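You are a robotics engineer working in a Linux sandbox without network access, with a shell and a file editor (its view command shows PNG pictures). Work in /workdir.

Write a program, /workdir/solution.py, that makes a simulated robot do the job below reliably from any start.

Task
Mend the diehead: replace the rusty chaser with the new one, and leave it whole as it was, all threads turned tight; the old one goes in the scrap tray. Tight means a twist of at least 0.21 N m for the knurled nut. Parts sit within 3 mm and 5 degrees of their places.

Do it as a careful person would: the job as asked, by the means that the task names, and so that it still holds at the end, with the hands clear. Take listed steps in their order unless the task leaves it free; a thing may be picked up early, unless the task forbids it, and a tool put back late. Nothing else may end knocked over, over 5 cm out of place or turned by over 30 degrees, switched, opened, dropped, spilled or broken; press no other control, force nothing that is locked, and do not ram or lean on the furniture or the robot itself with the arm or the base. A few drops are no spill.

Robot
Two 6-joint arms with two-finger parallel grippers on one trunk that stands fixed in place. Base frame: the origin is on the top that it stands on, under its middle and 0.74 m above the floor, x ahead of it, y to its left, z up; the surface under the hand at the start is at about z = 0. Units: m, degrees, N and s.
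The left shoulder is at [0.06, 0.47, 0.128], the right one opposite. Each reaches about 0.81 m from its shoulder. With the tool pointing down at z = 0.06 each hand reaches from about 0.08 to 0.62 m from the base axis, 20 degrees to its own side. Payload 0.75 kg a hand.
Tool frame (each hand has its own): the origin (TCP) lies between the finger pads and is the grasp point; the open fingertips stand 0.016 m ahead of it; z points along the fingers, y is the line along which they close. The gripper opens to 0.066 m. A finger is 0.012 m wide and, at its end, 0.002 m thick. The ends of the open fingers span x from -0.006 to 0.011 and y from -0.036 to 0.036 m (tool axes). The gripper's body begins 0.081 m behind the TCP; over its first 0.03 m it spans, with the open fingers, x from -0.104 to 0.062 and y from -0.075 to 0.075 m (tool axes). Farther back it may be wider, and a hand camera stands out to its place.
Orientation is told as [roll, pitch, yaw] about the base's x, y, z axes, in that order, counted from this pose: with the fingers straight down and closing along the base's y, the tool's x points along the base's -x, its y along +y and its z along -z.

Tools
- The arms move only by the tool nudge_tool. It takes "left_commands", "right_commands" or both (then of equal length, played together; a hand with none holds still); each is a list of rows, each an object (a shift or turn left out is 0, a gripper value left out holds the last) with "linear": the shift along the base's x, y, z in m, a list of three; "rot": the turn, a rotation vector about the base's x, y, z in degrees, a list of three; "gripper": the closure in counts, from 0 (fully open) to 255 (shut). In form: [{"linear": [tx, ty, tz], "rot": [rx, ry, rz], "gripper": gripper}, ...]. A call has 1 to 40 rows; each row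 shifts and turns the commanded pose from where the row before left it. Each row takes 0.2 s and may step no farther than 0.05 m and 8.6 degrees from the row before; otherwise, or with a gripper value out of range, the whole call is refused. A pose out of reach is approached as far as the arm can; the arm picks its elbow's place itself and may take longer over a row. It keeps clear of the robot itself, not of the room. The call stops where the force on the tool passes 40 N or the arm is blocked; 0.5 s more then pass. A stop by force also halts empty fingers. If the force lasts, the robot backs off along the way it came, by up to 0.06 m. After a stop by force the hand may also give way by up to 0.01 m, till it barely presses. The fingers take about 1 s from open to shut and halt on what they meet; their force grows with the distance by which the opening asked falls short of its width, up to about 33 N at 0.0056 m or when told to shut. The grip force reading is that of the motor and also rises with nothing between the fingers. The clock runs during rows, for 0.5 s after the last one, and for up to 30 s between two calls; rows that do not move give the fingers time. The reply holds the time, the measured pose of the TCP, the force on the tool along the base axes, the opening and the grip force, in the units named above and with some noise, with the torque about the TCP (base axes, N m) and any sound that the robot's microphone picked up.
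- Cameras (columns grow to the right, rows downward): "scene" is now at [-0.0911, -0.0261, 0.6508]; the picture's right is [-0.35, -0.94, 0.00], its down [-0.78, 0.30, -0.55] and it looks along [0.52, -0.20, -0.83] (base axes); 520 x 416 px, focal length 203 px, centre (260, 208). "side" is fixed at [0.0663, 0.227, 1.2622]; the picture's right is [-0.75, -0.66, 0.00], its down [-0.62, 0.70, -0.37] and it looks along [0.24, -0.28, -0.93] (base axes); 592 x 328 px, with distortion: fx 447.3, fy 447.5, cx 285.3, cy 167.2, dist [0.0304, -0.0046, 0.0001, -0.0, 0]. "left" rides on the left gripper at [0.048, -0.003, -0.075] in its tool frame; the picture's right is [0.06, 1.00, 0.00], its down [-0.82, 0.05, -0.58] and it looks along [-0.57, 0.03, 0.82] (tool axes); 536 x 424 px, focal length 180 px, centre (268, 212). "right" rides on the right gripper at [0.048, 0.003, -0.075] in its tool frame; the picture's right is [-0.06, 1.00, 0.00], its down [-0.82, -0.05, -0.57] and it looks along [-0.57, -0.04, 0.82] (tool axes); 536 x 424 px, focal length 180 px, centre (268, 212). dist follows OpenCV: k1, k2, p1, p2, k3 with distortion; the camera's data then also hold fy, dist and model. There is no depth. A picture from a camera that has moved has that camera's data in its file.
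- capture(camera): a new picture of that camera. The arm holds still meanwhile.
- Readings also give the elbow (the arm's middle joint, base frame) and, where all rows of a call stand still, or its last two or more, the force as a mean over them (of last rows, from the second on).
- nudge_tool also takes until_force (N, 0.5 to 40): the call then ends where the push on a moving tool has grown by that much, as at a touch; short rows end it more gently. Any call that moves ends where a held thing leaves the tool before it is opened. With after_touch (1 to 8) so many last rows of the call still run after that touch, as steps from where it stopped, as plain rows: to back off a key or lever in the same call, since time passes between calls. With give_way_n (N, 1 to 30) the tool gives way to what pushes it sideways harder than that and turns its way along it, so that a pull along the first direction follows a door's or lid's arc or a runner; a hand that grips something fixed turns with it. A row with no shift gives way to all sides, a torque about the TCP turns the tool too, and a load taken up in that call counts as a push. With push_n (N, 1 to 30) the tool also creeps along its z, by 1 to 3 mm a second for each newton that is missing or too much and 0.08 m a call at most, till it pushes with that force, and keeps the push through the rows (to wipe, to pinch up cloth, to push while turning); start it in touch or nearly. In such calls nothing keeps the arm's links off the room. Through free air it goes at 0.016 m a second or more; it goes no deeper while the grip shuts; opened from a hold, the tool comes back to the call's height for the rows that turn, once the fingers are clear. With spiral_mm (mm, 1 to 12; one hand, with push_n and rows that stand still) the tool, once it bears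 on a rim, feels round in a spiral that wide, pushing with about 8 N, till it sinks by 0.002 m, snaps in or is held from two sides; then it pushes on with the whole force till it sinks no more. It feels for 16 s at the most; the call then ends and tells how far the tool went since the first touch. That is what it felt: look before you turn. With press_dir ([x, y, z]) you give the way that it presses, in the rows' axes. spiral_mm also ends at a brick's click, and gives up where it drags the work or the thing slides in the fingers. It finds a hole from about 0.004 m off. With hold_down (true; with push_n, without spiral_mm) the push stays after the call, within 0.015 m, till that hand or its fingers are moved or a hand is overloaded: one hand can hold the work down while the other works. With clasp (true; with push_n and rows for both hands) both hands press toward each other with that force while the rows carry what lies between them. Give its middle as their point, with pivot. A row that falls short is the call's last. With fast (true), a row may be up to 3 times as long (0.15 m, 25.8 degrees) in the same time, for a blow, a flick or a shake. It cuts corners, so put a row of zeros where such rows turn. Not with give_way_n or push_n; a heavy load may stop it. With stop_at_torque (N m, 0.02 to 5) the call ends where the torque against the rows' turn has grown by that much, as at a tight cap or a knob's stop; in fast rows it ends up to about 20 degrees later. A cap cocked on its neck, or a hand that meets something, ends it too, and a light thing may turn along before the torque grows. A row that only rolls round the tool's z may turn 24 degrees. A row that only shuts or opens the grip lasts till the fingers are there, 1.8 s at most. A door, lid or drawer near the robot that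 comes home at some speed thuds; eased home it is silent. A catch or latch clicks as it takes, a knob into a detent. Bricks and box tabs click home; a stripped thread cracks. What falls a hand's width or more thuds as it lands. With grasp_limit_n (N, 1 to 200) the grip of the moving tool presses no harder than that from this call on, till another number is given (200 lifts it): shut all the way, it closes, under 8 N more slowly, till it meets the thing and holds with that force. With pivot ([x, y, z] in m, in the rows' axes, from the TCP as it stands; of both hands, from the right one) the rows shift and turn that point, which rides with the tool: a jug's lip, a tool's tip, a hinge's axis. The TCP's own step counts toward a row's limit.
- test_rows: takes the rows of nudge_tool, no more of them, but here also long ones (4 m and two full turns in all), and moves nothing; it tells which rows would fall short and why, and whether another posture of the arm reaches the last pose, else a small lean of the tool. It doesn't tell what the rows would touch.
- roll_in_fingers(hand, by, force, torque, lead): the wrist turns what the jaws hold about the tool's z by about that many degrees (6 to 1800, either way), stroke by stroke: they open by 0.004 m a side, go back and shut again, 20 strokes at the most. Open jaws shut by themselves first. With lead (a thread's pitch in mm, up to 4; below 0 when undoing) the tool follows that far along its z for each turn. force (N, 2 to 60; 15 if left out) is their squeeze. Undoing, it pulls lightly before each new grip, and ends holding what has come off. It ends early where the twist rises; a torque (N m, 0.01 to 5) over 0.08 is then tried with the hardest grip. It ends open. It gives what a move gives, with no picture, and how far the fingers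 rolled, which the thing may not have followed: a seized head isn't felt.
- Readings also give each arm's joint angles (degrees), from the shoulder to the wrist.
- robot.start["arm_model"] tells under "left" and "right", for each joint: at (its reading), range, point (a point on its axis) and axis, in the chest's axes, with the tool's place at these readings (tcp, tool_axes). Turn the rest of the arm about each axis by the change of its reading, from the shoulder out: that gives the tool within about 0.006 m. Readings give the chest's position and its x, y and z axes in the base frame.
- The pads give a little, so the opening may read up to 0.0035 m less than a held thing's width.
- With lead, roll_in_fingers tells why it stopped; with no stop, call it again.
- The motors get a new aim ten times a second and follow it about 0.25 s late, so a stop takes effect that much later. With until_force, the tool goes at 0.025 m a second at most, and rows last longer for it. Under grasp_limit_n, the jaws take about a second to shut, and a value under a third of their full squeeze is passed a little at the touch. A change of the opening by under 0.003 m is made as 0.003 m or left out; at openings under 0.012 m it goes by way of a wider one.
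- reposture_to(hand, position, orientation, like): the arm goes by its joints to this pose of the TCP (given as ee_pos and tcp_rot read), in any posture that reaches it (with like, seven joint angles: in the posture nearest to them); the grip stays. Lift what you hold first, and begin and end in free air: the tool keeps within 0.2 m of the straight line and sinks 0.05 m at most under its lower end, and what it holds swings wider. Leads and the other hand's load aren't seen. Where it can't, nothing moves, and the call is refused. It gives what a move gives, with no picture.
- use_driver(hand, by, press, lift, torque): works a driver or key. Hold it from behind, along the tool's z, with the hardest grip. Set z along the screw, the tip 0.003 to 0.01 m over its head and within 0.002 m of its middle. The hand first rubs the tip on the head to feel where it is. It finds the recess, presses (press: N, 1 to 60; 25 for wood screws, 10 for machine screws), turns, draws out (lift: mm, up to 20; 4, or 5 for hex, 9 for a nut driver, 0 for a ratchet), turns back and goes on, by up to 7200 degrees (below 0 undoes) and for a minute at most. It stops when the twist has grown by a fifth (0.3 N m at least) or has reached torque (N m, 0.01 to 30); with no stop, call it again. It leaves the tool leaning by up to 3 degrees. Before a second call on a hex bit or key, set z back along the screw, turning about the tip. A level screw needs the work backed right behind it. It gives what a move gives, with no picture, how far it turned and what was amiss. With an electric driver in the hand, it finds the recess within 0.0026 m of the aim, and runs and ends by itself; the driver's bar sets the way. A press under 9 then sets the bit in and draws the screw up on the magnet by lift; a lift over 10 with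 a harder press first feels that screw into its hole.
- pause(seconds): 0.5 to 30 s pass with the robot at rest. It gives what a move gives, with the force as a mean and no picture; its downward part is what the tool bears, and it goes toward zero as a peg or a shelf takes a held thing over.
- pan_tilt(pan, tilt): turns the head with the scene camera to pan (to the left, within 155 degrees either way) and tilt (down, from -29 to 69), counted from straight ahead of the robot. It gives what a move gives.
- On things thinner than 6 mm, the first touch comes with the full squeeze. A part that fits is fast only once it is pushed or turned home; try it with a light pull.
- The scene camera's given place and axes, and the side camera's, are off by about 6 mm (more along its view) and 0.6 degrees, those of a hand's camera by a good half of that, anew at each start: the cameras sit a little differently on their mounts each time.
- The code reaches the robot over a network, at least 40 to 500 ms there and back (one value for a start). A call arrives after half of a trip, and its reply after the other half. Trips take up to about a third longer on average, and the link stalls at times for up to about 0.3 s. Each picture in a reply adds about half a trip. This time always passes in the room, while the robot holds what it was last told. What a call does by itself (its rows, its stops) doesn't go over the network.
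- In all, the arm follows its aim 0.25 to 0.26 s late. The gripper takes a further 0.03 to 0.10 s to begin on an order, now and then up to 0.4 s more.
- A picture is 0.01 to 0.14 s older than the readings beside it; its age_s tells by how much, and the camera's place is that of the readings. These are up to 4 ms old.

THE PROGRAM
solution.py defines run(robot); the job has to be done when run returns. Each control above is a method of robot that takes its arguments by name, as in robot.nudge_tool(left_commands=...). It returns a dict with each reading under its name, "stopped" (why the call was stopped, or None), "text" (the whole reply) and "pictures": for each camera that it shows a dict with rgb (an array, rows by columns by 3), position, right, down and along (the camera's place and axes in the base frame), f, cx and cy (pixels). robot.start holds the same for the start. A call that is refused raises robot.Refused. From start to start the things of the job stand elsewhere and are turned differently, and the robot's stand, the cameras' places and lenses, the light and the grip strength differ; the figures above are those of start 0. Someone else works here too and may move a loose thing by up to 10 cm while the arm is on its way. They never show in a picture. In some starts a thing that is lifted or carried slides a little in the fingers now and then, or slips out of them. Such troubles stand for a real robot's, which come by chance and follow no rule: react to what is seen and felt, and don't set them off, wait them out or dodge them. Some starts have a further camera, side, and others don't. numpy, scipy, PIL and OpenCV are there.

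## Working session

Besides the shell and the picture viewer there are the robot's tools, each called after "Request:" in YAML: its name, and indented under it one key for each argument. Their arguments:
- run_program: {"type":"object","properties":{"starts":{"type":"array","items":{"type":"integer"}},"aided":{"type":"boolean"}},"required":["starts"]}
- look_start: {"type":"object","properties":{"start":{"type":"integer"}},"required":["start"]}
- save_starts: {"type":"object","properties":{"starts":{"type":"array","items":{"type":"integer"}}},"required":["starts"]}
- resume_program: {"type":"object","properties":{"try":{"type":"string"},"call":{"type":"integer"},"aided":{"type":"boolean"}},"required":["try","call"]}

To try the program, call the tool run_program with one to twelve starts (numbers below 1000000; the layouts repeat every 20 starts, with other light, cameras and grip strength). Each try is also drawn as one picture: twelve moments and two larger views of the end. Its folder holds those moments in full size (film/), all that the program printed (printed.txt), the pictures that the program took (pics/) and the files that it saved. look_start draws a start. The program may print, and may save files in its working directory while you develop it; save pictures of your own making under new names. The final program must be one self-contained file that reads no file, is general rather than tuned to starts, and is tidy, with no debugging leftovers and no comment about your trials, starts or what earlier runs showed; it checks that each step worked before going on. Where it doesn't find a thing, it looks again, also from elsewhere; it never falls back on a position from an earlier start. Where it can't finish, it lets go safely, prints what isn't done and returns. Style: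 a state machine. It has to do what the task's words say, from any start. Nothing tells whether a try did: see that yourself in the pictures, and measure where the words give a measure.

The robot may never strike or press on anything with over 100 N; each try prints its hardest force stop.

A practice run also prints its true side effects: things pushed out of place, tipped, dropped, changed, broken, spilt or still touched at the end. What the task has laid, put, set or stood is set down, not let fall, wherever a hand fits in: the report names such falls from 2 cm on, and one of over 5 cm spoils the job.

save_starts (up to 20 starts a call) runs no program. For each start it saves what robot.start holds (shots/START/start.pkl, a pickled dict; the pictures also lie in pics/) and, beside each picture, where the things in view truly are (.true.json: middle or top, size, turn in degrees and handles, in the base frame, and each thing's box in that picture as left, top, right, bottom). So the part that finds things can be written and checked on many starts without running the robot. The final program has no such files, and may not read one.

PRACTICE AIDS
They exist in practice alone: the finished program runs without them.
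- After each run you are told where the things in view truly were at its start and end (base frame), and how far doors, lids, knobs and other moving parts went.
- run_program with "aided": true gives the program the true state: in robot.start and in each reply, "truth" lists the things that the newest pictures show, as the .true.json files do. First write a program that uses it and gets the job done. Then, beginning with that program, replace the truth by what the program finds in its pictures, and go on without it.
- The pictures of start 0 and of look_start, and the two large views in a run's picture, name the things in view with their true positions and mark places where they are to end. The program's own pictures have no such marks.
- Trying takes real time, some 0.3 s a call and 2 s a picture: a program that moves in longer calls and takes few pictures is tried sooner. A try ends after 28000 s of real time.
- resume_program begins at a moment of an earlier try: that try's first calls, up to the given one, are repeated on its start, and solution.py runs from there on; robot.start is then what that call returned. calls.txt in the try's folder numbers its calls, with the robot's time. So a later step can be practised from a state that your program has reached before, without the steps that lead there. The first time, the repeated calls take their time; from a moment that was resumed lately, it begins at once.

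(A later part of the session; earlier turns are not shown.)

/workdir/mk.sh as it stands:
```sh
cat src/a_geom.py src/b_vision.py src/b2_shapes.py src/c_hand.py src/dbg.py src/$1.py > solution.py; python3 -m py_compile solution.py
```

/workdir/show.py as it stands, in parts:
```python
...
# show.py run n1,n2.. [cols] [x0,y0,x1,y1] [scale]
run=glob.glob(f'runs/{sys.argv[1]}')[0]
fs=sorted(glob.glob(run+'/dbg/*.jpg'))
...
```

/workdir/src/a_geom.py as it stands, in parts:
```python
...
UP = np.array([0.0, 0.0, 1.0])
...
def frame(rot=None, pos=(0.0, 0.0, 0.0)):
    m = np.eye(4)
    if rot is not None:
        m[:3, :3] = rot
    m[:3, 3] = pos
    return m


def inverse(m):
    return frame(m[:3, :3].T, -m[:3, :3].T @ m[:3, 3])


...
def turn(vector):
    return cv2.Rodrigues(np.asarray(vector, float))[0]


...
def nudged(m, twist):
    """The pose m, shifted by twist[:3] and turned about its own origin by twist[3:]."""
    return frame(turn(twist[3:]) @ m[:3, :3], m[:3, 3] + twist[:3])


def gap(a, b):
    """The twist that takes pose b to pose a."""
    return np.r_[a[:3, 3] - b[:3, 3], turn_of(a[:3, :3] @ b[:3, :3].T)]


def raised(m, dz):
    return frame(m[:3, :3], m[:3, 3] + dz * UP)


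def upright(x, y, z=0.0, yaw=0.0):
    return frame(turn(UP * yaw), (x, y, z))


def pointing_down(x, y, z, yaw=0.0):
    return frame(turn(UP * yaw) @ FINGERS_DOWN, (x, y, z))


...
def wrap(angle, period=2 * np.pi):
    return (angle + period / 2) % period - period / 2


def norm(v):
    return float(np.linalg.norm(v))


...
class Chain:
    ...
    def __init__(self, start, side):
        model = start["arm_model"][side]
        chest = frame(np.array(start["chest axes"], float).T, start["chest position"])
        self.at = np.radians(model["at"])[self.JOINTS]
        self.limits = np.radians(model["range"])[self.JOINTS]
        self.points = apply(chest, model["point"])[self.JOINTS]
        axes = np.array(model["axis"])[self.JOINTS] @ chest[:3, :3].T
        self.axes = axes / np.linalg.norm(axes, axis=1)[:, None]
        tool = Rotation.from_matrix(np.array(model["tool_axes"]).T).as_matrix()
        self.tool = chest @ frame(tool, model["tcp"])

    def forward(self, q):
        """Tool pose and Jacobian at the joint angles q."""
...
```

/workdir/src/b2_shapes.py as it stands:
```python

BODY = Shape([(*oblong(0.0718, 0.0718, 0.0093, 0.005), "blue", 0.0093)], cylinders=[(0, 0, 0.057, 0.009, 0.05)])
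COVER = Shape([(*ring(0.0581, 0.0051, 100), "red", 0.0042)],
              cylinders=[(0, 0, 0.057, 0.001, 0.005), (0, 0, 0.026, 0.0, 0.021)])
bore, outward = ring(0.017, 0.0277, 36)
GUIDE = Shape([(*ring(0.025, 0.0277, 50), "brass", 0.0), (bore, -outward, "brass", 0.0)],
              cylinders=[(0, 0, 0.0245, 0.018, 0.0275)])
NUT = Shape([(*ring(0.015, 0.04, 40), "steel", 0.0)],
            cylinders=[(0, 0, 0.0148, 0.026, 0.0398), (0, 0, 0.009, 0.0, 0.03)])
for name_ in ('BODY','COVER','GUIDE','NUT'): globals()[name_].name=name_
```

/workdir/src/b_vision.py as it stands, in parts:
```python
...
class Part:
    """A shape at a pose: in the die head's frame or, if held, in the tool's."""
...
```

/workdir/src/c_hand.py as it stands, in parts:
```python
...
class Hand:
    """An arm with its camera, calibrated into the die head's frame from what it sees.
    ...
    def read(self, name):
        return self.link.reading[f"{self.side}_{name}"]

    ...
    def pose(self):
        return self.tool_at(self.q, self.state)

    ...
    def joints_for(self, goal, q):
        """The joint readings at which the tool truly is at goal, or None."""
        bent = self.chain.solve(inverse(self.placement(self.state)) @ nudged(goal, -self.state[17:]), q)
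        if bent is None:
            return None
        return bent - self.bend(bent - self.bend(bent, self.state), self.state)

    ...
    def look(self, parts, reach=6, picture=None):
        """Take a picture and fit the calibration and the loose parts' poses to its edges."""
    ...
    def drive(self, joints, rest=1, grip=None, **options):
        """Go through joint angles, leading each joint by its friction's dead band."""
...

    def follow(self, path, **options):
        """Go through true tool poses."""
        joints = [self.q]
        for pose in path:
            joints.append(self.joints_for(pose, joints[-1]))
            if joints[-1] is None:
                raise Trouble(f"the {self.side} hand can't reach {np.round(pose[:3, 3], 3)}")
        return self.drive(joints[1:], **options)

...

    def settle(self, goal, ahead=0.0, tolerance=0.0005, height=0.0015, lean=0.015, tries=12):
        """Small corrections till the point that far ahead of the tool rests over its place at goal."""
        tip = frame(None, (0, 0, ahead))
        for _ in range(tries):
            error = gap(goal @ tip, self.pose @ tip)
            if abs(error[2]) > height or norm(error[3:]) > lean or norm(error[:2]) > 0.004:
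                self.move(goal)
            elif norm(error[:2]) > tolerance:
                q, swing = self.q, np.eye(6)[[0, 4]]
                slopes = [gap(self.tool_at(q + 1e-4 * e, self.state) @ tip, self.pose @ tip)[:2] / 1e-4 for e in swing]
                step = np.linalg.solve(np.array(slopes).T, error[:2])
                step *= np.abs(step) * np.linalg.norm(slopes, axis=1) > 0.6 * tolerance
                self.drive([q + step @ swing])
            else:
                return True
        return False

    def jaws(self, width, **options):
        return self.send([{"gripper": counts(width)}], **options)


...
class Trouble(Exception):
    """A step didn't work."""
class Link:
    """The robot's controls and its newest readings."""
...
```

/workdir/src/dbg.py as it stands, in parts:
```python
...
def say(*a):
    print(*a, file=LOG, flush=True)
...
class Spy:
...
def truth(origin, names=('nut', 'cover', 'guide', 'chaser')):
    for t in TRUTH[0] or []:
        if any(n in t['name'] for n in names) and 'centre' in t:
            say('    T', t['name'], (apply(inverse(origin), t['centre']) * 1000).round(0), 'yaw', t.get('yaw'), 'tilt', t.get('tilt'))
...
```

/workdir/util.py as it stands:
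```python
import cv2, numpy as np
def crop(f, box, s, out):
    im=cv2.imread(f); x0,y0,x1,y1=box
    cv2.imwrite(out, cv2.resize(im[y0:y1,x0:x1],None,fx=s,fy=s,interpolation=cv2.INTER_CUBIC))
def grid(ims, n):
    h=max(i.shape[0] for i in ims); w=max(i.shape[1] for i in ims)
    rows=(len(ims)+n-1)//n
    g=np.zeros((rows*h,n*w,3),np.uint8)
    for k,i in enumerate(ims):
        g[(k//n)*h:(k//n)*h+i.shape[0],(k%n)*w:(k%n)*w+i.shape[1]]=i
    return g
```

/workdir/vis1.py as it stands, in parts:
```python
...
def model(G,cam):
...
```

```bash
cd /workdir && grep -v '^  \[[0-9]*\] nudge' $(ls -d runs/* | tail -1)/dbg.txt | grep -v 'T chaser\|T new\|T die\|T rusty' | cut -c1-170 | head -150
```

```text
  [3] look r at [-15.9 -24.4 184.4] [-3.3 -1.6  1.9] d [ 3.3 -1.7 -0.4] [-2.71 -1.79  1.62] BODY:53/64 COVER:70/70 GUIDE:86/86 NUT:27/27 NUT:39/40
  [5] look r at [ -1.8 -44.6 149.6] [ 0.3  1.2 45.1] d [-0.1 -0.3 -0.2] [-0.08 -0.03 -0.13] BODY:66/70 COVER:76/81 GUIDE:66/68 NUT:18/18 NUT:40/40
  [7] look r at [  1.3  -0.7 126.8] [ 1.1  0.3 90.2] d [ 0.3 -0.2 -0.2] [0.06 0.07 0.04] BODY:48/55 COVER:70/72 GUIDE:86/86 NUT:40/40 NUT:40/40
  settle False 12 [-0.3  1.   0.1] [-0.3 -0.4 -0.1]
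  [20] look r at [ -0.1   1.1 128.1] [-0.5 -0.1 89.9] d [ 0.1  0.1 -0. ] [-0.01  0.02 -0.  ] BODY:49/56 COVER:70/72 GUIDE:86/86 NUT:40/40 NUT:40/40
  settle True 7 [ 0.3 -0.1  0.8] [-0.2 -0.1  0.2]
  [29] look r at [ 0.1 -0.3 99. ] [-0.2  0.2 90.2] d [-0.2 -0.2 -0.3] [-0.03  0.03  0.01] BODY:45/48 COVER:64/66 GUIDE:83/86 NUT:36/40 NUT:40/40
  [31] look r at [ 0.3 -0.2 99.3] [-0.4  0.1 90.2] d [0.  0.3 0.2] [ 0.02 -0.01  0.03] BODY:44/48 COVER:59/61 GUIDE:61/73 NUT:36/40 NUT:40/40
    T pipe guide [ 0.  0. 77.] yaw -90.0 tilt 0
    T knurled nut [ 0. 45. 86.] yaw -90.0 tilt 0
    T knurled nut [  0. -45.  86.] yaw -90.0 tilt 0
  [33] look r at [ -0.1  -0.7 112.9] [ 0.   0.9 90. ] d [ 0.  0. -0.] [-0.01 -0.01 -0.02] BODY:47/50 COVER:57/64 GUIDE:67/75 NUT:40/40 NUT:40/40
        GUIDE [-0.7 -0.5 77.1] axis [ 0.9 -0.1] yaw -0.1 in hand [-0.6  0.2 35.8][ 0.6 -0.3]
    T pipe guide [ 0.  0. 90.] yaw -90.0 tilt 1
    T knurled nut [ 0. 45. 86.] yaw -90.0 tilt 0
    T knurled nut [  0. -45.  86.] yaw -90.0 tilt 0
  [35] look r at [  1.9   0.9 149.1] [ 0.1 -0.1 89.6] d [ 0.1 -0.1 -0. ] [-0.06  0.02 -0.04] BODY:51/60 COVER:55/57 GUIDE:66/73 NUT:6/11 NUT:40/40
        GUIDE [  1.4   1.5 113.2] axis [ 0.6 -0.5] yaw -0.6 in hand [-0.5  0.5 35.9][ 0.4 -0.6]
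    T pipe guide [  2.   2. 128.] yaw -91.0 tilt 1
    T knurled nut [ 0. 45. 86.] yaw -90.0 tilt 0
    T knurled nut [  0. -45.  86.] yaw -90.0 tilt 0
  [37] look r at [-169.2  -78.6  160.3] [-0.3 -1.2 89.8] d [-0.5  0.7  0.6] [-0.17  0.01 -0.05] BODY:29/47 COVER:25/27 GUIDE:69/74 NUT:0/0 NUT:15/15
        GUIDE [-168.9  -77.9  124.5] axis [-0.2 -0.8] yaw -0.3 in hand [-0.3  0.3 35.9][ 0.3 -0.7]
  settle True 3 [-0.2 -0.  -1.1] [ 0.6 -0.1 -0.1]
  [42] look r at [-170.3  -80.3   43.9] [ 0.5 -0.5 89.9] d [-0.1 -0.2 -0.5] [0.03 0.03 0.01] BODY:23/23 COVER:0/0 GUIDE:72/75 NUT:0/0 NUT:0/0
        GUIDE [-170.6  -79.6    8.1] axis [ 0.7 -0.7] yaw -0.3 in hand [-0.3  0.3 35.8][ 0.1 -0.7]
  [44] look r at [-170.2  -80.7   35.5] [-0.  -0.4 90. ] d [0. 0. 0.] [ 0.  0. -0.] BODY:21/21 COVER:0/0 GUIDE:74/74 NUT:0/0 NUT:0/0
        GUIDE [-170.3  -80.4   -0.1] axis [0.5 0.2] yaw -0.1 in hand [-0.2  0.3 35.6][-0.4 -0.8]
    T pipe guide [-170.  -80.   14.] yaw -90.0 tilt 0
    T knurled nut [ 0. 45. 86.] yaw -90.0 tilt 0
    T knurled nut [  0. -45.  86.] yaw -90.0 tilt 0
  [47] look r at [-170.4  -78.4   85.3] [ 0.1 -0.3 90.3] d [-0.3 -0.1  0.2] [ 0.02  0.01 -0.09] BODY:43/48 COVER:0/0 GUIDE:86/86 NUT:0/0 NUT:0/0
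        GUIDE [-170.6  -80.1   -0.2] axis [0.5 0.3] yaw -0.1 
    T pipe guide [-170.  -80.   14.] yaw -90.0 tilt 0
    T knurled nut [ 0. 45. 86.] yaw -90.0 tilt 0
    T knurled nut [  0. -45.  86.] yaw -90.0 tilt 0
  [50] look r at [-28.7 -49.7 133.3] [  -2.7   -1.6 -131.5] d [ 1.   0.3 -0. ] [-0.01 -0.16  0.17] BODY:35/45 COVER:51/54 NUT:9/9 NUT:40/40
  settle False 12 [-30.1   1.4  -0.4] [ -2.5  -0.7 -26.4]
  [63] look r at [-30.2 -43.6 134.3] [  -1.2   -3.  -129.5] d [-0.1  0.  -0.3] [0.   0.   0.02] BODY:36/46 COVER:54/56 NUT:12/12 NUT:40/40
  settle False 12 [-32.2   9.9  28.6] [ -2.4  -2.8 -24.3]
  [77] look r at [-32.4 -35.1 130.8] [   0.8   -4.4 -127.4] d [-0.2  0.1  0.1] [-0.01  0.02 -0.  ] BODY:34/44 COVER:57/59 NUT:16/16 NUT:34/34
  drift [-33.1  10.3  29.1]
  [82] look r at [-34.3 -35.  127.7] [-3.8 -1.1 -6.9] d [-0.2  0.1  0.2] [ 0.03  0.14 -0.03] BODY:52/59 COVER:63/63 NUT:4/4 NUT:40/40
        NUT [ -0.  -45.   66.2] axis [-0.   0.1] yaw -0.0 
    T knurled nut [ 0. 45. 86.] yaw -90.0 tilt 0
    T knurled nut [  0. -45.  86.] yaw -90.0 tilt 0
  settle True 3 [-0.4  0.2  1.3] [ 0.1  0.1 -0.1]
  [87] look r at [ -0.1 -44.9 103.3] [   0.    -0.  -103.2] d [ 0.3 -0.  -0.2] [-0.03 -0.08 -0.  ] BODY:17/24 COVER:58/58 NUT:0/0 NUT:40/40
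        NUT [  0.  -45.2  65.6] axis [-0.1 -0.1] yaw 0.0 
  drift [0.3 0.7 2.1]
  [92] look r at [  1.4 -43.9 111.6] [  -6.3   -2.1 -102.9] d [ 0.1 -0.1 -0.1] [ 0.03 -0.02  0.  ] BODY:16/28 COVER:60/60 NUT:5/5 NUT:40/40
        NUT [  0.1 -45.3  66.4] axis [-0.2 -0.1] yaw 0.0 
    T knurled nut [ 0. 45. 86.] yaw -90.0 tilt 0
    T knurled nut [  0. -45.  87.] yaw 148.0 tilt 0
  settle True 3 [-0.4  0.1  0.7] [0.2 0.2 0.2]
  [97] look r at [ -0.4 -44.8 103. ] [  -0.1    0.3 -103. ] d [ 0.   0.1 -0.1] [-0.01 -0.02  0.01] BODY:17/24 COVER:57/57 NUT:0/0 NUT:40/40
        NUT [  0.  -45.4  66.2] axis [-0.2 -0.1] yaw 0.0 
  drift [0.  0.8 1.7]
  [102] look r at [ -1.  -42.7 112.2] [  -6.5   -2.  -102.7] d [0.  0.  0.2] [ 0.02 -0.   -0.02] BODY:16/26 COVER:61/61 NUT:6/6 NUT:40/40
        NUT [  0.1 -45.4  67.2] axis [-0.3 -0. ] yaw 0.0 
    T knurled nut [ 0. 45. 86.] yaw -90.0 tilt 0
    T knurled nut [  0. -45.  88.] yaw 24.0 tilt 0
  settle True 2 [0.2 0.4 0.4] [0.2 0.3 0.1]
  [106] look r at [  0.2 -44.7 103.4] [  -0.1    0.4 -103. ] d [-0.  -0.1 -0.2] [-0.02 -0.    0.  ] BODY:17/25 COVER:59/59 NUT:3/3 NUT:40/40
        NUT [  0.1 -45.4  67. ] axis [-0.3 -0. ] yaw 0.0 
  drift [1.  0.1 2. ]
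  [111] look r at [  0.1 -42.  114.3] [  -5.6   -1.7 -102.9] d [-0.1  0.2  0. ] [ 0.04 -0.02  0.01] BODY:18/29 COVER:62/62 NUT:9/9 NUT:40/40
        NUT [  0.1 -45.4  68. ] axis [-0.3  0.1] yaw 0.0 
    T knurled nut [ 0. 45. 86.] yaw -90.0 tilt 0
    T knurled nut [  0. -45.  88.] yaw -98.0 tilt 0
  settle True 2 [-0.   0.3 -0.2] [-0.3 -0.1  0.6]
  [115] look r at [  0.  -44.9 103.9] [  -0.1   -0.4 -102.5] d [ 0.  -0.2  0.1] [-0.03  0.01 -0.01] BODY:16/23 COVER:58/58 NUT:0/0 NUT:40/40
        NUT [  0.1 -45.5  67.7] axis [-0.3  0. ] yaw 0.0 
  drift [0.8 0.2 3.1]
  [120] look r at [  0.8 -42.8 114. ] [  -6.9   -2.1 -102.3] d [-0.1 -0.  -0. ] [ 0. -0.  0.] BODY:15/28 COVER:63/63 NUT:7/7 NUT:40/40
        NUT [  0.1 -45.5  68.7] axis [-0.4  0.1] yaw 0.0 
    T knurled nut [ 0. 45. 86.] yaw -90.0 tilt 0
    T knurled nut [  0. -45.  89.] yaw 140.0 tilt 0
  settle True 7 [ 0.3 -0.3  0.3] [-0.1  0.   0.2]
  [129] look r at [  0.4 -45.2 105. ] [  -0.1   -0.1 -102.9] d [ 0.2  0.1 -0. ] [-0.   -0.01 -0.01] BODY:16/25 COVER:59/59 NUT:0/0 NUT:39/40
        NUT [  0.1 -45.6  68.5] axis [-0.4  0. ] yaw 0.0 
  drift [-0.3  1.3  1.6]
  [134] look r at [  3.4 -44.7 110.9] [  -6.6   -2.  -102.4] d [-0.  -0.2 -0. ] [ 0.    0.01 -0.02] BODY:16/29 COVER:60/60 NUT:5/5 NUT:40/40
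        NUT [  0.1 -45.6  69.5] axis [-0.4  0.1] yaw 0.0 
    T knurled nut [ 0. 45. 86.] yaw -90.0 tilt 0
    T knurled nut [  0. -45.  90.] yaw 20.0 tilt 0
  settle True 1 [ 0.4 -0.1 -1.1] [-0.  -0.1 -0.2]
  [137] look r at [  0.6 -45.1 104.4] [   0.1   -0.1 -103.3] d [0.2 0.1 0. ] [ 0.01 -0.02  0.01] BODY:17/25 COVER:58/58 NUT:1/1 NUT:40/40
        NUT [  0.1 -45.6  69.3] axis [-0.4 -0. ] yaw 0.0 
  drift [ 1.8 -0.5  2. ]
  [142] look r at [  2.3 -41.5 114.1] [  -7.3   -1.5 -102.6] d [-0.2  0.2  0.1] [0.02 0.01 0.02] BODY:18/30 COVER:63/63 NUT:9/9 NUT:39/40
        NUT [  0.2 -45.5  70.5] axis [-0.4  0.2] yaw 0.0 
    T knurled nut [ 0. 45. 86.] yaw -90.0 tilt 0
    T knurled nut [  0. -45.  91.] yaw -102.0 tilt 0
  settle True 2 [-0.4  0.2 -0.8] [ 0.2 -0.1  0.6]
  [146] look r at [ -0.3 -44.9 105.7] [   0.2    0.1 -102.6] d [ 0.1 -0.2 -0. ] [-0.03 -0.01 -0.  ] BODY:18/26 COVER:60/60 NUT:1/2 NUT:40/40
        NUT [  0.2 -45.6  70.2] axis [-0.4  0.1] yaw 0.0 
  drift [0.7 0.2 0.8]
  [151] look r at [  1.2 -40.7 114.3] [  -6.7   -1.9 -102.2] d [-0.3  0.2  0.2] [0.06 0.01 0.04] BODY:18/30 COVER:63/63 NUT:10/10 NUT:40/40
        NUT [  0.2 -45.6  71.3] axis [-0.4  0.2] yaw 0.0 
    T knurled nut [ 0. 45. 86.] yaw -90.0 tilt 0
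    T knurled nut [  0. -45.  92.] yaw 137.0 tilt 0
  settle True 3 [0.4 0.2 0.8] [0.3 0.1 0.3]
  [156] look r at [  0.4 -44.8 107.9] [   0.1    0.3 -102.9] d [ 0.   0.  -0.3] [-0.04  0.03 -0.03] BODY:20/29 COVER:60/60 NUT:5/5 NUT:40/40
        NUT [  0.2 -45.6  71.1] axis [-0.4  0.1] yaw 0.0 
  drift [ 1.7 -0.7  0.8]
  [161] look r at [  3.3 -42.2 110.4] [  -3.2   -0.1 -102.6] d [ 0.1 -0.1  0.1] [-0.   -0.02  0.02] BODY:21/34 COVER:62/62 NUT:10/10 NUT:40/40
        NUT [  0.2 -45.6  72. ] axis [-0.5  0.2] yaw -0.0 
    T knurled nut [ 0. 45. 86.] yaw -90.0 tilt 0
    T knurled nut [  0. -45.  93.] yaw 15.0 tilt 0
  settle True 4 [ 0.  -0.   0.4] [ 0.2  0.2 -0. ]
  [167] look r at [  0.1 -45.2 108.5] [  -0.     0.3 -103.2] d [ 0.1 -0.2  0.1] [-0.02 -0.01 -0.  ] BODY:19/29 COVER:60/61 NUT:5/5 NUT:39/40
        NUT [  0.2 -45.6  71.8] axis [-0.5  0.2] yaw 0.0 
  drift [0.7 0.1 1. ]
  [172] look r at [  1.7 -43.9 108.5] [  -3.3   -0.1 -102.9] d [-0.1  0.2  0.1] [ 0.03 -0.02 -0.01] BODY:17/27 COVER:61/61 NUT:6/6 NUT:40/40
        NUT [  0.2 -45.7  72.6] axis [-0.5  0.1] yaw 0.0 
    T knurled nut [ 0. 45. 86.] yaw -90.0 tilt 0
    T knurled nut [  0. -45.  93.] yaw -107.0 tilt 0
  settle True 8 [-0.2 -0.1  0.8] [ 0.1  0.1 -0.1]
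  [182] look r at [ -0.3 -45.2 109.1] [  -0.     0.1 -103.2] d [-0.1 -0.1 -0.4] [-0.04  0.01  0.01] BODY:20/29 COVER:60/61 NUT:5/5 NUT:40/40
        NUT [  0.2 -45.7  72.7] axis [-0.5  0.2] yaw 0.0 
  drift [0.3 0.8 0.7]
  [187] look r at [ -0.  -42.7 109.2] [  -3.4   -0.1 -103. ] d [ 0.3 -0.2  0.1] [-0.   -0.01 -0.01] BODY:17/26 COVER:63/63 NUT:8/8 NUT:40/40
        NUT [  0.2 -45.7  72.7] axis [-0.5  0.2] yaw 0.0 
    T knurled nut [ 0. 45. 86.] yaw -90.0 tilt 0
    T knurled nut [  0. -45.  93.] yaw 133.0 tilt 0
  settle True 2 [ 0.4  0.2 -0.6] [ 0.2 -0.7 -0. ]
  [191] look r at [  0.3 -44.5 108.1] [   0.8   -0.2 -103.2] d [-0.1  0.3 -0. ] [0.03 0.01 0.01] BODY:19/28 COVER:60/60 NUT:5/5 NUT:39/40
        NUT [  0.3 -45.7  72.6] axis [-0.4  0.2] yaw 0.0 
  drift [-0.5 -1.5  4.6]
  [196] look r at [ -1.8 -45.3 116.5] [  -3.3   -1.8 -103.3] d [-0.1 -0.2  0.1] [-0.01  0.04 -0.02] BODY:18/28 COVER:62/62 NUT:4/4 NUT:40/40
        NUT [  0.2 -45.7  72.8] axis [-0.5  0.3] yaw 0.0 
    T knurled nut [ 0. 45. 86.] yaw -90.0 tilt 0
    T knurled nut [  0. -45.  94.] yaw 19.0 tilt 0
```

```bash
cd /workdir && python3 - <<'EOF'
s=open('src/c_hand.py').read()
a=s.index("    def follow(self"); b=s.index("    def settle(self")
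new='''    def route(self, goal, step=0.03):
        """Joint angles along a straight line to a true tool pose, the wrist rolling within its range."""
        here, joints = self.pose, [self.q]
        end = self.joints_for(goal, joints[0])
        if end is None:
            raise Trouble(f"the {self.side} hand can't reach {np.round(goal[:3, 3], 3)}")
        roll = wrap(end[5]) - joints[0][5]
        way = gap(goal @ frame(turn(UP * -roll * self.chain.roll_sense)), here)
        count = int(max(norm(way[:3]) / step, norm(way[3:]) / 0.14, abs(roll) / 0.135)) + 1
        for k in range(1, count + 1):
            q = self.joints_for(nudged(here, way * k / count), joints[-1])
            joints.append(joints[-1] + (end - joints[-1]) / (count - k + 1) * [1, 1, 1, 1, 1, 0] if q is None else q)
        return [q + np.eye(6)[5] * roll * k / count for k, q in enumerate(joints)][1:]

    def move(self, goal, step=0.03, **options):
        return self.drive(self.route(goal, step), **options)

    def spin(self, angle, step=0.14, **options):
        """Roll the wrist alone; a positive angle is clockwise as the tool sees it."""
        q, count = self.q, int(abs(angle) / step) + 1
        return self.drive([q + np.eye(6)[5] * self.chain.roll_sense * angle * k / count
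                           for k in range(1, count + 1)], **options)

'''
s=s[:a]+new+s[b:]
open('src/c_hand.py','w').write(s)
s=open('src/a_geom.py').read()
s=s.replace('''        self.tool = chest @ frame(tool, model["tcp"])
''','''        self.tool = chest @ frame(tool, model["tcp"])
        self.roll_sense = np.sign(self.axes[5] @ self.tool[:3, 2])
''')
open('src/a_geom.py','w').write(s)
EOF
cat > src/e5.py <<'EOF'
def run(robot):
    c=[t['centre'] for t in robot.start['truth'] if t['name']=='die head cover'][0]
    link=Link(Spy(robot)); origin=upright(c[0],c[1])
    H={s:Hand(link,s,origin) for s in('left','right')}
    body,cover,guide,nl,nr=parts=[Part(BODY,np.eye(4)),Part(COVER,upright(0,0,0.06)),Part(GUIDE,upright(0,0,0.063)),Part(NUT,upright(0,0.045,0.066)),Part(NUT,upright(0,-0.045,0.066))]
    H['left'].move(inverse(origin)@pointing_down(0.2,0.3,0.25))
    h=H['right']; say(h.chain.roll_sense,H['left'].chain.roll_sense)
    h.move(pointing_down(-0.02,-0.02,0.19)); h.look(parts,24)
    h.move(pointing_down(0,-0.045,0.15,0.8)); h.look(parts,10)
    def hold(p):
        p.pose=inverse(h.pose)@p.pose; p.held=True; p.spread=np.array([.001,.001,.001,.02,.02,1e-6])
    def park(p,x,y,Y):
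        z=p.pose[2,3]
        P=pointing_down(x,y,0.15,Y); h.move(P)
        P=pointing_down(x,y,z+0.012,Y); h.move(P); h.settle(P,tolerance=0.002); h.look(parts)
        h.move(raised(P,-0.014),step=0.003); h.look(parts)
        p.pose=h.pose@p.pose; p.held=False
        h.jaws(0.066); h.move(raised(P,0.04)); h.look(parts);  truth(origin,('nut','cover','guide'))
        h.move(raised(P,0.1)); parts.remove(p)
    Y=np.pi/2
    G=pointing_down(0,0,0.128,Y)
    h.move(G); h.look(parts); h.settle(G)
    G=pointing_down(0,0,0.0985,Y)
    h.move(G,step=0.006); h.settle(G)
    h.jaws(0,grasp_limit_n=20); hold(guide)
    h.move(raised(G,0.05),step=0.006)
    park(guide,-0.17,-0.08,Y)
    for nut,y,spot in((nr,-0.045,(-0.13,-0.15)),(nl,0.045,(-0.2,-0.15))):
        Y=-1.6
        G=pointing_down(0,y,0.135,Y)
        h.move(G); h.look(parts); h.settle(G,tolerance=0.001)
        for k in range(9):
            G=pointing_down(0,y,nut.pose[2,3]+0.036,Y)
            h.move(G,step=0.008,grip=0.05); h.settle(G,tolerance=0.0008)
            h.jaws(0,grasp_limit_n=200)
            h.spin(-4.8); say('  drift',(gap(h.pose,G)[:3]*1000).round(1),np.degrees(h.pose[:2,2]).round(1))
            if k==8: break
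            h.jaws(0.05)
            h.spin(4.8); say('  back',(gap(h.pose,G)[:3]*1000).round(1),np.degrees(h.pose[:2,2]).round(1))
            nut.spread=np.array([1e-6,1e-6,.003,1e-6,1e-6,1e-6]); h.look(parts)
        hold(nut); h.look(parts); truth(origin,('nut',))
        G=h.pose
        for dz in (0.004,0.01,0.02,0.035):
            h.move(raised(G,dz),step=0.004); h.look(parts); truth(origin,('nut',))
        park(nut,*spot,0.5)
    for v in ((-0.03,-0.02,0.14,0),(0,-0.03,0.12,1.57),(0,0,0.13,-1.57)):
        h.move(pointing_down(*v)); h.look(parts)
    Y=np.pi/2
    G=pointing_down(0,0,0.115,Y); h.move(G); h.settle(G); 
    G=pointing_down(0,0,0.0845,Y); h.move(G,step=0.006); h.settle(G); h.look(parts)
    h.jaws(0); hold(cover); h.look(parts)
    for dz in (0.005,0.015,0.03,0.05):
        h.move(raised(G,dz),step=0.004); h.look(parts); truth(origin,('cover',))
    park(cover,-0.2,0.03,Y)
    for v in ((-0.03,-0.02,0.17,0),(0,-0.03,0.13,1.57),(0,0,0.12,-1.57),(-0.024,0.024,0.11,-0.785),(-0.024,0.024,0.11,2.356),(-0.024,0.024,0.11,0.785),(-0.092,-0.011,0.1,1.2),(-0.092,-0.011,0.1,-0.37)):
        h.move(pointing_down(*v)); h.look(parts)
EOF
sh mk.sh e5
cat > lg.sh <<'EOF'
# lg.sh [run]: the log of a run without the plain moves
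R=${1:-$(ls -d runs/* | tail -1)}
grep -v '^  \[[0-9]*\] nudge' $R/dbg.txt | cut -c1-${W:-170}
EOF
```

```text
(no output)
```

Request:
run_program:
  starts: [0]
  aided: true

```text
start 0: the program ran to its end; ended at 598 s after 300 calls; force stops 0; side effects: none; picture: runs/012_start0/film.png
truly, at the start (base frame, m): chaser middle [0.381, -0.091, 0.045], turned -45.0 degrees; chaser middle [0.381, -0.043, 0.045], turned 45.0 degrees; new chaser middle [0.265, -0.078, 0.015], turned -21.0 degrees; die head cover middle [0.357, -0.067, 0.07], turned -90.0 degrees; pipe guide middle [0.357, -0.067, 0.077], turned -90.0 degrees; knurled nut middle [0.357, -0.022, 0.086], turned -90.0 degrees; knurled nut middle [0.357, -0.112, 0.086], turned -90.0 degrees; scrap tray top [0.405, -0.219, 0.004], turned 15.0 degrees; stop rod middle [0.424, 0.15, 0.059], turned -90.0 degrees; taper shank middle [0.337, 0.19, 0.047], turned -90.0 degrees; planet pin middle [0.25, 0.135, 0.036], turned -90.0 degrees; planet pin middle [0.25, 0.182, 0.036], turned -90.0 degrees; sun gear spindle middle [0.424, 0.23, 0.058], turned -90.0 degrees; scrap tray middle [0.405, -0.219, 0.015], turned 15.0 degrees; planet pin middle [0.25, 0.229, 0.036], turned -90.0 degrees; blue banded die middle [0.27, -0.36, 0.011], turned -90.0 degrees
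truly, at the end (base frame, m): chaser middle [0.381, -0.091, 0.045], turned -45.0 degrees; chaser middle [0.381, -0.043, 0.045], turned 45.0 degrees; new chaser middle [0.265, -0.078, 0.015], turned -21.0 degrees; chaser middle [0.333, -0.091, 0.045], turned -135.0 degrees; die head cover middle [0.157, -0.035, 0.011], turned -90.0 degrees; pipe guide middle [0.189, -0.148, 0.014], turned -93.0 degrees; knurled nut middle [0.158, -0.216, 0.02], turned 52.0 degrees; knurled nut middle [0.227, -0.217, 0.02], turned 58.0 degrees; rusty chaser middle [0.333, -0.043, 0.045], turned 135.0 degrees; scrap tray top [0.405, -0.219, 0.004], turned 15.0 degrees; scrap tray middle [0.405, -0.219, 0.015], turned 15.0 degrees; planet pin middle [0.25, 0.135, 0.036], turned -90.0 degrees; planet pin middle [0.25, 0.229, 0.036], turned -90.0 degrees; rod buffer middle [0.25, 0.282, 0.023], turned -90.0 degrees; thrust collar middle [0.25, 0.338, 0.016], turned -90.0 degrees; planet pin middle [0.25, 0.182, 0.036], turned -90.0 degrees
```

```bash
cd /workdir && sh lg.sh | sed -n '1,40p'; echo ...; sh lg.sh | tail -75
```

```text
1.0 -1.0
  [3] look r at [-15.7 -24.1 184.2] [-3.4 -1.6  1.8] d [ 3.5 -1.2 -0.5] [-2.77 -1.82  1.62] BODY:56/64 COVER:70/70 GUIDE:84/86 NUT:28/28 NUT:39/40
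  [5] look r at [ -2.8 -44.  150.2] [ 0.5  1.  45.4] d [-0.4 -0.4 -0.1] [-0.03 -0.01 -0.06] BODY:64/70 COVER:76/81 GUIDE:67/69 NUT:18/18 NUT:40/40
  [7] look r at [  0.6  -2.7 126.1] [ 1.   0.8 90. ] d [ 0.1 -0.4 -0.3] [ 0.05  0.04 -0.  ] BODY:47/55 COVER:70/72 GUIDE:85/86 NUT:40/40 NUT:40/40
  settle True 8 [-0.2 -0.4 -0.2] [-0.2  0.2 -0.5]
  settle False 12 [ 1.1  1.  -0.7] [ 0.4 -0.8  0. ]
  settle True 1 [ 0.4 -1.9 -0.7] [ 0.1  0.1 -0.7]
  [34] look r at [-170.   -81.2   45.5] [ 0.1  0.2 89.2] d [-0.4  0.7 -0.6] [-0.11  0.09 -0.05] BODY:25/25 COVER:0/0 GUIDE:73/73 NUT:0/0 NUT:0/0
        GUIDE [-170.3  -82.4   10. ] axis [1.  0.8] yaw -0.8 in hand [ 1.2  0.1 35.5][-0.7 -0.8]
  [36] look r at [-168.1  -80.1   35. ] [-0.  -0.5 90.3] d [-0.  0.  0.] [-0.01  0.01 -0.01] BODY:22/22 COVER:0/0 GUIDE:73/73 NUT:0/0 NUT:0/0
        GUIDE [-168.   -81.3   -0.3] axis [0.3 0.6] yaw 0.3 in hand [ 1.4  0.1 35.3][-1.  -0.7]
  [39] look r at [-171.   -79.1   86.6] [ 0.1 -0.4 89.4] d [-0.1 -0.1  0.4] [ 0.   -0.02 -0.08] BODY:42/48 COVER:0/0 GUIDE:86/86 NUT:0/0 NUT:0/0
        GUIDE [-168.2  -81.2   -0.5] axis [0.4 0.5] yaw 0.3 
    T die head cover [ 0.  0. 70.] yaw -90.0 tilt 0
    T pipe guide [-168.  -81.   14.] yaw -93.0 tilt 0
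    T knurled nut [ 0. 45. 86.] yaw -90.0 tilt 0
    T knurled nut [  0. -45.  86.] yaw -90.0 tilt 0
  [42] look r at [  3.5 -45.4 131.2] [ -3.2  -1.2 -91.3] d [ 0.8  0.3 -0.2] [-0.01 -0.08  0.08] BODY:24/36 COVER:62/63 NUT:4/4 NUT:40/40
  settle True 2 [-0.5 -0.1 -1.2] [ 0.4  0.4 -0.2]
  settle True 4 [ 0.6 -0.2  1.1] [ 0.4  0.2 -0.3]
  drift [-0.5  0.2  2.5] [ 0.1 -2.1]
  back [ 0.8 -0.8  1.6] [-3.5 -3. ]
  [54] look r at [  1.  -45.6 103.7] [ -5.2   0.3 -91.9] d [0.3 0.2 0.1] [-0.07  0.    0.04] BODY:11/18 COVER:57/57 NUT:0/0 NUT:39/40
        NUT [ -0.  -45.   66.7] axis [-0. -0.] yaw 0.0 
  settle True 3 [0.1 0.7 0.5] [ 0.5 -0.1  0.2]
  drift [1.9 0.7 0.7] [ 0.2 -1.3]
  back [-0.1  3.9 -4.1] [-2.3 -2.1]
  [63] look r at [ -0.1 -41.   98.7] [ -3.6   0.1 -91.3] d [0.  0.1 0.1] [-0.04  0.03  0.04] BODY:9/15 COVER:55/55 NUT:0/0 NUT:40/40
        NUT [ -0.  -45.   67.6] axis [-0. -0.] yaw -0.0 
  settle True 1 [ 0.1 -0.3  0.7] [ 0.2 -0.  -0.3]
  drift [0.3 0.6 1. ] [-0.4 -2.2]
  back [-1.   3.4 -5.8] [-2.6 -2.8]
  [70] look r at [ -1.2 -41.7  97.6] [ -4.3  -0.2 -91.6] d [-0.2 -0.  -0.2] [-0.04  0.03  0.03] BODY:7/15 COVER:55/55 NUT:0/0 NUT:39/40
        NUT [ -0.  -45.   68.7] axis [-0. -0.] yaw -0.0 
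  settle True 6 [-0.2 -0.5 -1.2] [-0.2  0.1  0.1]
  drift [-0.6  0.6  0.1] [ 0.6 -1.4]
  back [ 0.8 -1.6 -1.6] [-2.6 -2. ]
  [82] look r at [  1.  -46.4 103.2] [ -3.6   0.4 -91.8] d [0.1 0.2 0.1] [-0.01 -0.03 -0.01] BODY:11/19 COVER:57/58 NUT:0/0 NUT:39/40
        NUT [ -0.  -45.   69.5] axis [-0. -0.] yaw -0.0 
  settle True 4 [0.5 0.3 0.3] [ 0.2  0.3 -0.1]
...
  back [  0.2   1.3 -14.2] [-3.2 -4.3]
  [222] look r at [ 0.  46.3 94.5] [ -5.8  -1.1 -92. ] d [-0.1 -0.  -0.1] [ 0.04 -0.08  0.01] BODY:53/53 COVER:57/59 NUT:36/40
        NUT [-0.  45.  73.5] axis [-0. -0.] yaw -0.0 
  settle True 6 [-0.5 -0.3  0.1] [ 0.3  0.4 -0.2]
  drift [ 2.6 -0.5  2.8] [ 0.3 -2.5]
  [232] look r at [  2.6  44.6 112. ] [   0.3   -4.3 -177.4] d [ 0.   0.2 -0.3] [-0.29  0.09  0.04] BODY:52/53 COVER:57/61 NUT:18/24
        NUT [ 0.4 44.5 73.6] axis [ 0.8 -0.3] yaw 0.0 in hand [-2.3 -1.8 38.4][0.9 3.1]
    T knurled nut [ 3. 44. 96.] yaw -150.0 tilt 3
    T knurled nut [-130. -150.   20.] yaw 58.0 tilt 0
  [234] look r at [  2.   43.7 113.1] [   0.    -4.8 -177.2] d [0.1 0.  0. ] [-0.05 -0.04 -0.05] BODY:53/54 COVER:60/63 NUT:17/24
        NUT [-0.3 43.3 74.8] axis [1.1 0.1] yaw 0.1 in hand [-2.3 -1.7 38.2][1.1 3.1]
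    T knurled nut [ 2. 43. 97.] yaw -150.0 tilt 3
    T knurled nut [-130. -150.   20.] yaw 58.0 tilt 0
  [236] look r at [  1.5  46.  131. ] [   0.3   -2.7 -177.4] d [-0.2  0.2 -0. ] [-0.    0.07  0.03] BODY:56/57 COVER:63/63 NUT:16/24
        NUT [-0.6 46.5 92.8] axis [ 0.9 -1.3] yaw 0.0 in hand [-2.2 -1.8 38.2][1.1 3. ]
    T knurled nut [  2.  45. 115.] yaw -150.0 tilt 2
    T knurled nut [-130. -150.   20.] yaw 58.0 tilt 0
  [238] look r at [  3.5  44.2 135.1] [   1.    -4.  -177.5] d [ 0.2 -0.   0.1] [-0.03 -0.01 -0.03] BODY:53/56 COVER:63/63 NUT:17/24
        NUT [ 1.7 44.1 96.9] axis [ 0.6 -0.4] yaw -0.1 in hand [-2.2 -1.7 38.1][1.1 3. ]
    T knurled nut [  4.  43. 119.] yaw -150.0 tilt 3
    T knurled nut [-130. -150.   20.] yaw 58.0 tilt 0
  [240] look r at [  1.2  45.2 146.5] [  -0.5   -4.1 -177.2] d [-0.   0.  -0.1] [-0.01  0.02  0.03] BODY:58/59 COVER:67/67 NUT:17/24
        NUT [ -1.2  45.  108.4] axis [ 1.5 -0.2] yaw 0.2 in hand [-2.1 -1.7 38.1][1.1 2.9]
    T knurled nut [  2.  44. 131.] yaw -150.0 tilt 3
    T knurled nut [-130. -150.   20.] yaw 58.0 tilt 0
  settle True 1 [-0.3 -0.6 -0.4] [-0.1 -0.   0. ]
  [244] look r at [-200.6 -151.1   50.4] [ 0.1  0.  28.6] d [-0.4 -0.5  0.8] [ 0.15  0.03 -0.09] BODY:39/43 COVER:27/46 NUT:24/25
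        NUT [-198.8 -152.    10.3] axis [-1.9  1.7] yaw -154.0 in hand [-1.2 -1.7 40.1][0.8 2.5]
  [246] look r at [-199.  -150.    40.2] [ 0.1 -0.5 28.6] d [-0.3 -0.3  0.3] [ 0.04 -0.01 -0.01] BODY:41/43 COVER:33/46 NUT:24/26
        NUT [-196.9 -150.6   -0.4] axis [-1.7  1.4] yaw -154.0 in hand [-1.2 -1.5 40.6][0.4 2. ]
  [249] look r at [-201.4 -150.    89.7] [ 0.2  0.4 28.8] d [ 0.2  0.1 -0.3] [-0.08  0.18  0.04] BODY:47/71 COVER:79/82 NUT:40/40
        NUT [-197.1 -150.3   -0.1] axis [-1.8  1.3] yaw -154.0 
    T die head cover [ 0.  0. 71.] yaw -90.0 tilt 0
    T pipe guide [-168.  -81.   14.] yaw -93.0 tilt 0
    T knurled nut [-199. -149.   20.] yaw 52.0 tilt 0
    T knurled nut [-130. -150.   20.] yaw 58.0 tilt 0
  [252] look r at [-31.8 -17.5 132.9] [-0.2  0.2  0.4] d [ 0.4  0.5 -0.3] [ 0.1  -0.17 -0.04] BODY:53/62 COVER:86/86
  [254] look r at [  1.6 -30.3 120.1] [ 1.4  1.3 89.5] d [-0.1 -0.4  0.3] [-0.13 -0.03 -0.09] BODY:49/56 COVER:76/79
  [256] look r at [  2.1  -0.9 128.7] [ -3.1  -0.6 -89.8] d [ 0.2  0.7 -0.7] [-0.06 -0.08  0.08] BODY:49/55 COVER:91/91
  settle True 2 [0.1 0.4 0.2] [ 0.2 -0.1 -0.1]
  settle True 2 [ 0.   0.4 -0.8] [ 0.  -0.1 -0.1]
  [263] look r at [-0.2 -0.2 84.2] [ 0.2 -0.2 89.9] d [-0.2 -0.7  0.4] [ 0.19  0.04 -0.04] BODY:44/47 COVER:77/80
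  [265] look r at [-0.1  0.2 84.2] [ 0.3 -0.2 89.8] d [0.1 0.1 0.1] [-0.01 -0.03  0.  ] BODY:44/47 COVER:73/76
        COVER [-0.1  0.2 60. ] axis [-0.   0.1] yaw 0.0 in hand [ 0.2 -0.1 24.2][-0.5  0.1]
  [267] look r at [-0.1 -0.1 87.2] [-0.1 -0.  89.9] d [-0.1  0.1  0. ] [ 0.    0.01 -0.02] BODY:44/46 COVER:73/76
        COVER [-0.  -0.3 63. ] axis [-0.1  0.5] yaw 0.0 in hand [ 0.2 -0.1 24.2][-0.5  0.1]
    T die head cover [ 0.  0. 73.] yaw -90.0 tilt 0
  [269] look r at [-0.5  0.3 96.6] [-0.1  0.6 89.9] d [0.  0.2 0. ] [ 0.02  0.   -0.  ] BODY:42/44 COVER:75/76
        COVER [-0.6  0.  72.4] axis [0.3 0.8] yaw 0.0 in hand [ 0.2 -0.1 24.3][-0.4  0.1]
    T die head cover [ 0.  0. 83.] yaw -90.0 tilt 1
  [271] look r at [  0.1  -1.  109. ] [-0.2  1.3 90.2] d [ 0.1 -0.  -0.1] [-0.01 -0.01 -0.01] BODY:40/42 COVER:75/76
        COVER [-0.  -1.6 84.7] axis [0.7 1.2] yaw 0.4 in hand [ 0.2 -0.1 24.3][-0.3 -0.1]
    T die head cover [ 0. -2. 95.] yaw -90.0 tilt 1
  [273] look r at [  0.2   1.5 135.8] [ 0.2 -0.3 89.7] d [ 0.1 -0.1 -0. ] [-0.03 -0.02 -0.03] BODY:40/42 COVER:74/76
        COVER [  0.4   1.5 111.5] axis [ 0.  -0.4] yaw -0.1 in hand [ 0.2 -0.2 24.3][ 0.1 -0.1]
    T die head cover [  0.   1. 122.] yaw -90.0 tilt 0
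  settle True 2 [-0.6 -0.3 -0.5] [ 0.1 -0.1 -0.3]
  [278] look r at [-201.1   29.7   35.4] [ 0.1 -0.  89.8] d [-0.5 -0.  -0.4] [-0.03  0.13  0.08] BODY:3/17 COVER:76/76
        COVER [-201.1   29.7   11.3] axis [-0.1  0.1] yaw -0.0 in hand [ 0.1 -0.1 24.1][-0.2  0.1]
  [280] look r at [-200.2   31.8   24. ] [ 0.3 -0.5 90.4] d [-0. -0. -0.] [0. 0. 0.] BODY:1/12 COVER:76/76
        COVER [-200.1   31.8   -0.1] axis [-0.2  0.1] yaw 0.5 in hand [ 0.2 -0.1 24. ][-0.5  0. ]
  [283] look r at [-201.4   32.8   78.5] [ 0.4 -0.1 89.8] d [-0.2  0.2  0. ] [0.09 0.02 0.03] BODY:18/34 COVER:93/93
        COVER [-200.5   32.4   -0.2] axis [0.1 0.2] yaw 0.5 
    T die head cover [-200.   32.   11.] yaw -90.0 tilt 0
    T pipe guide [-168.  -81.   14.] yaw -93.0 tilt 0
    T knurled nut [-199. -149.   20.] yaw 52.0 tilt 0
    T knurled nut [-130. -150.   20.] yaw 58.0 tilt 0
  [286] look r at [-30.6 -18.6 168.6] [-1.3 -0.6 -0.2] d [ 0.3 -0.1  0.2] [-0.07 -0.06  0.05] BODY:76/84
  [288] look r at [ -0.2 -30.4 130.7] [ 1.2  1.9 89.7] d [ 0.1 -0.8  0.1] [-0.12 -0.02 -0.01] BODY:70/77
  [290] look r at [  1.8   0.5 118.7] [ -2.6  -0.6 -89.6] d [ 0.2  0.7 -0.2] [ 0.15 -0.03 -0.01] BODY:69/71
  [292] look r at [-25.   24.7 107.2] [ -0.3   1.4 -45.2] d [ 0.  -0.1  0. ] [-0.04  0.01 -0.05] BODY:56/56
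  [294] look r at [-24.2  22.4 121.1] [  0.4   2.6 135. ] d [-0.2  0.1  0.2] [-0.01  0.02  0.  ] BODY:74/74
  [296] look r at [-25.   25.8 112.9] [-1.6 -0.2 45. ] d [ 0.1  0.  -0. ] [ 0.02 -0.    0.03] BODY:72/84
  [298] look r at [-93.3 -11.1 100.4] [ 0.4  0.8 68.6] d [-0.6 -0.1  0. ] [ 0.    0.04 -0.06] BODY:61/71
  [300] look r at [-92.4 -13.9 103. ] [ -1.5  -1.2 -21.1] d [-0.1  0.2 -0.2] [ 0.04  0.04 -0.02] BODY:43/57
```

```bash
cd /workdir && cat > raw.py <<'EOF'
import sys,glob,pickle
from util import *
# raw.py run n1,n2.. cols x0,y0,x1,y1 scale : balanced pictures without overlay
run=glob.glob(f'runs/{sys.argv[1]}')[0]
box=[int(v) for v in sys.argv[4].split(',')]; sc=float(sys.argv[5]); ims=[]
for k in sys.argv[2].split(','):
    d=pickle.load(open(f'{run}/dbg/{int(k):04d}.pkl','rb'))
    im=cv2.resize(d['rgb'][box[1]:box[3],box[0]:box[2],::-1],None,fx=sc,fy=sc,interpolation=cv2.INTER_CUBIC)
    cv2.putText(im,k,(4,16),0,0.6,(0,255,255),2); ims.append(im)
cv2.imwrite('v/a.png',grid(ims,int(sys.argv[3])))
EOF
python3 raw.py 012* 256,286,288,290,292,294 3 170,40,370,260 2.5
```

```text
(no output)
```

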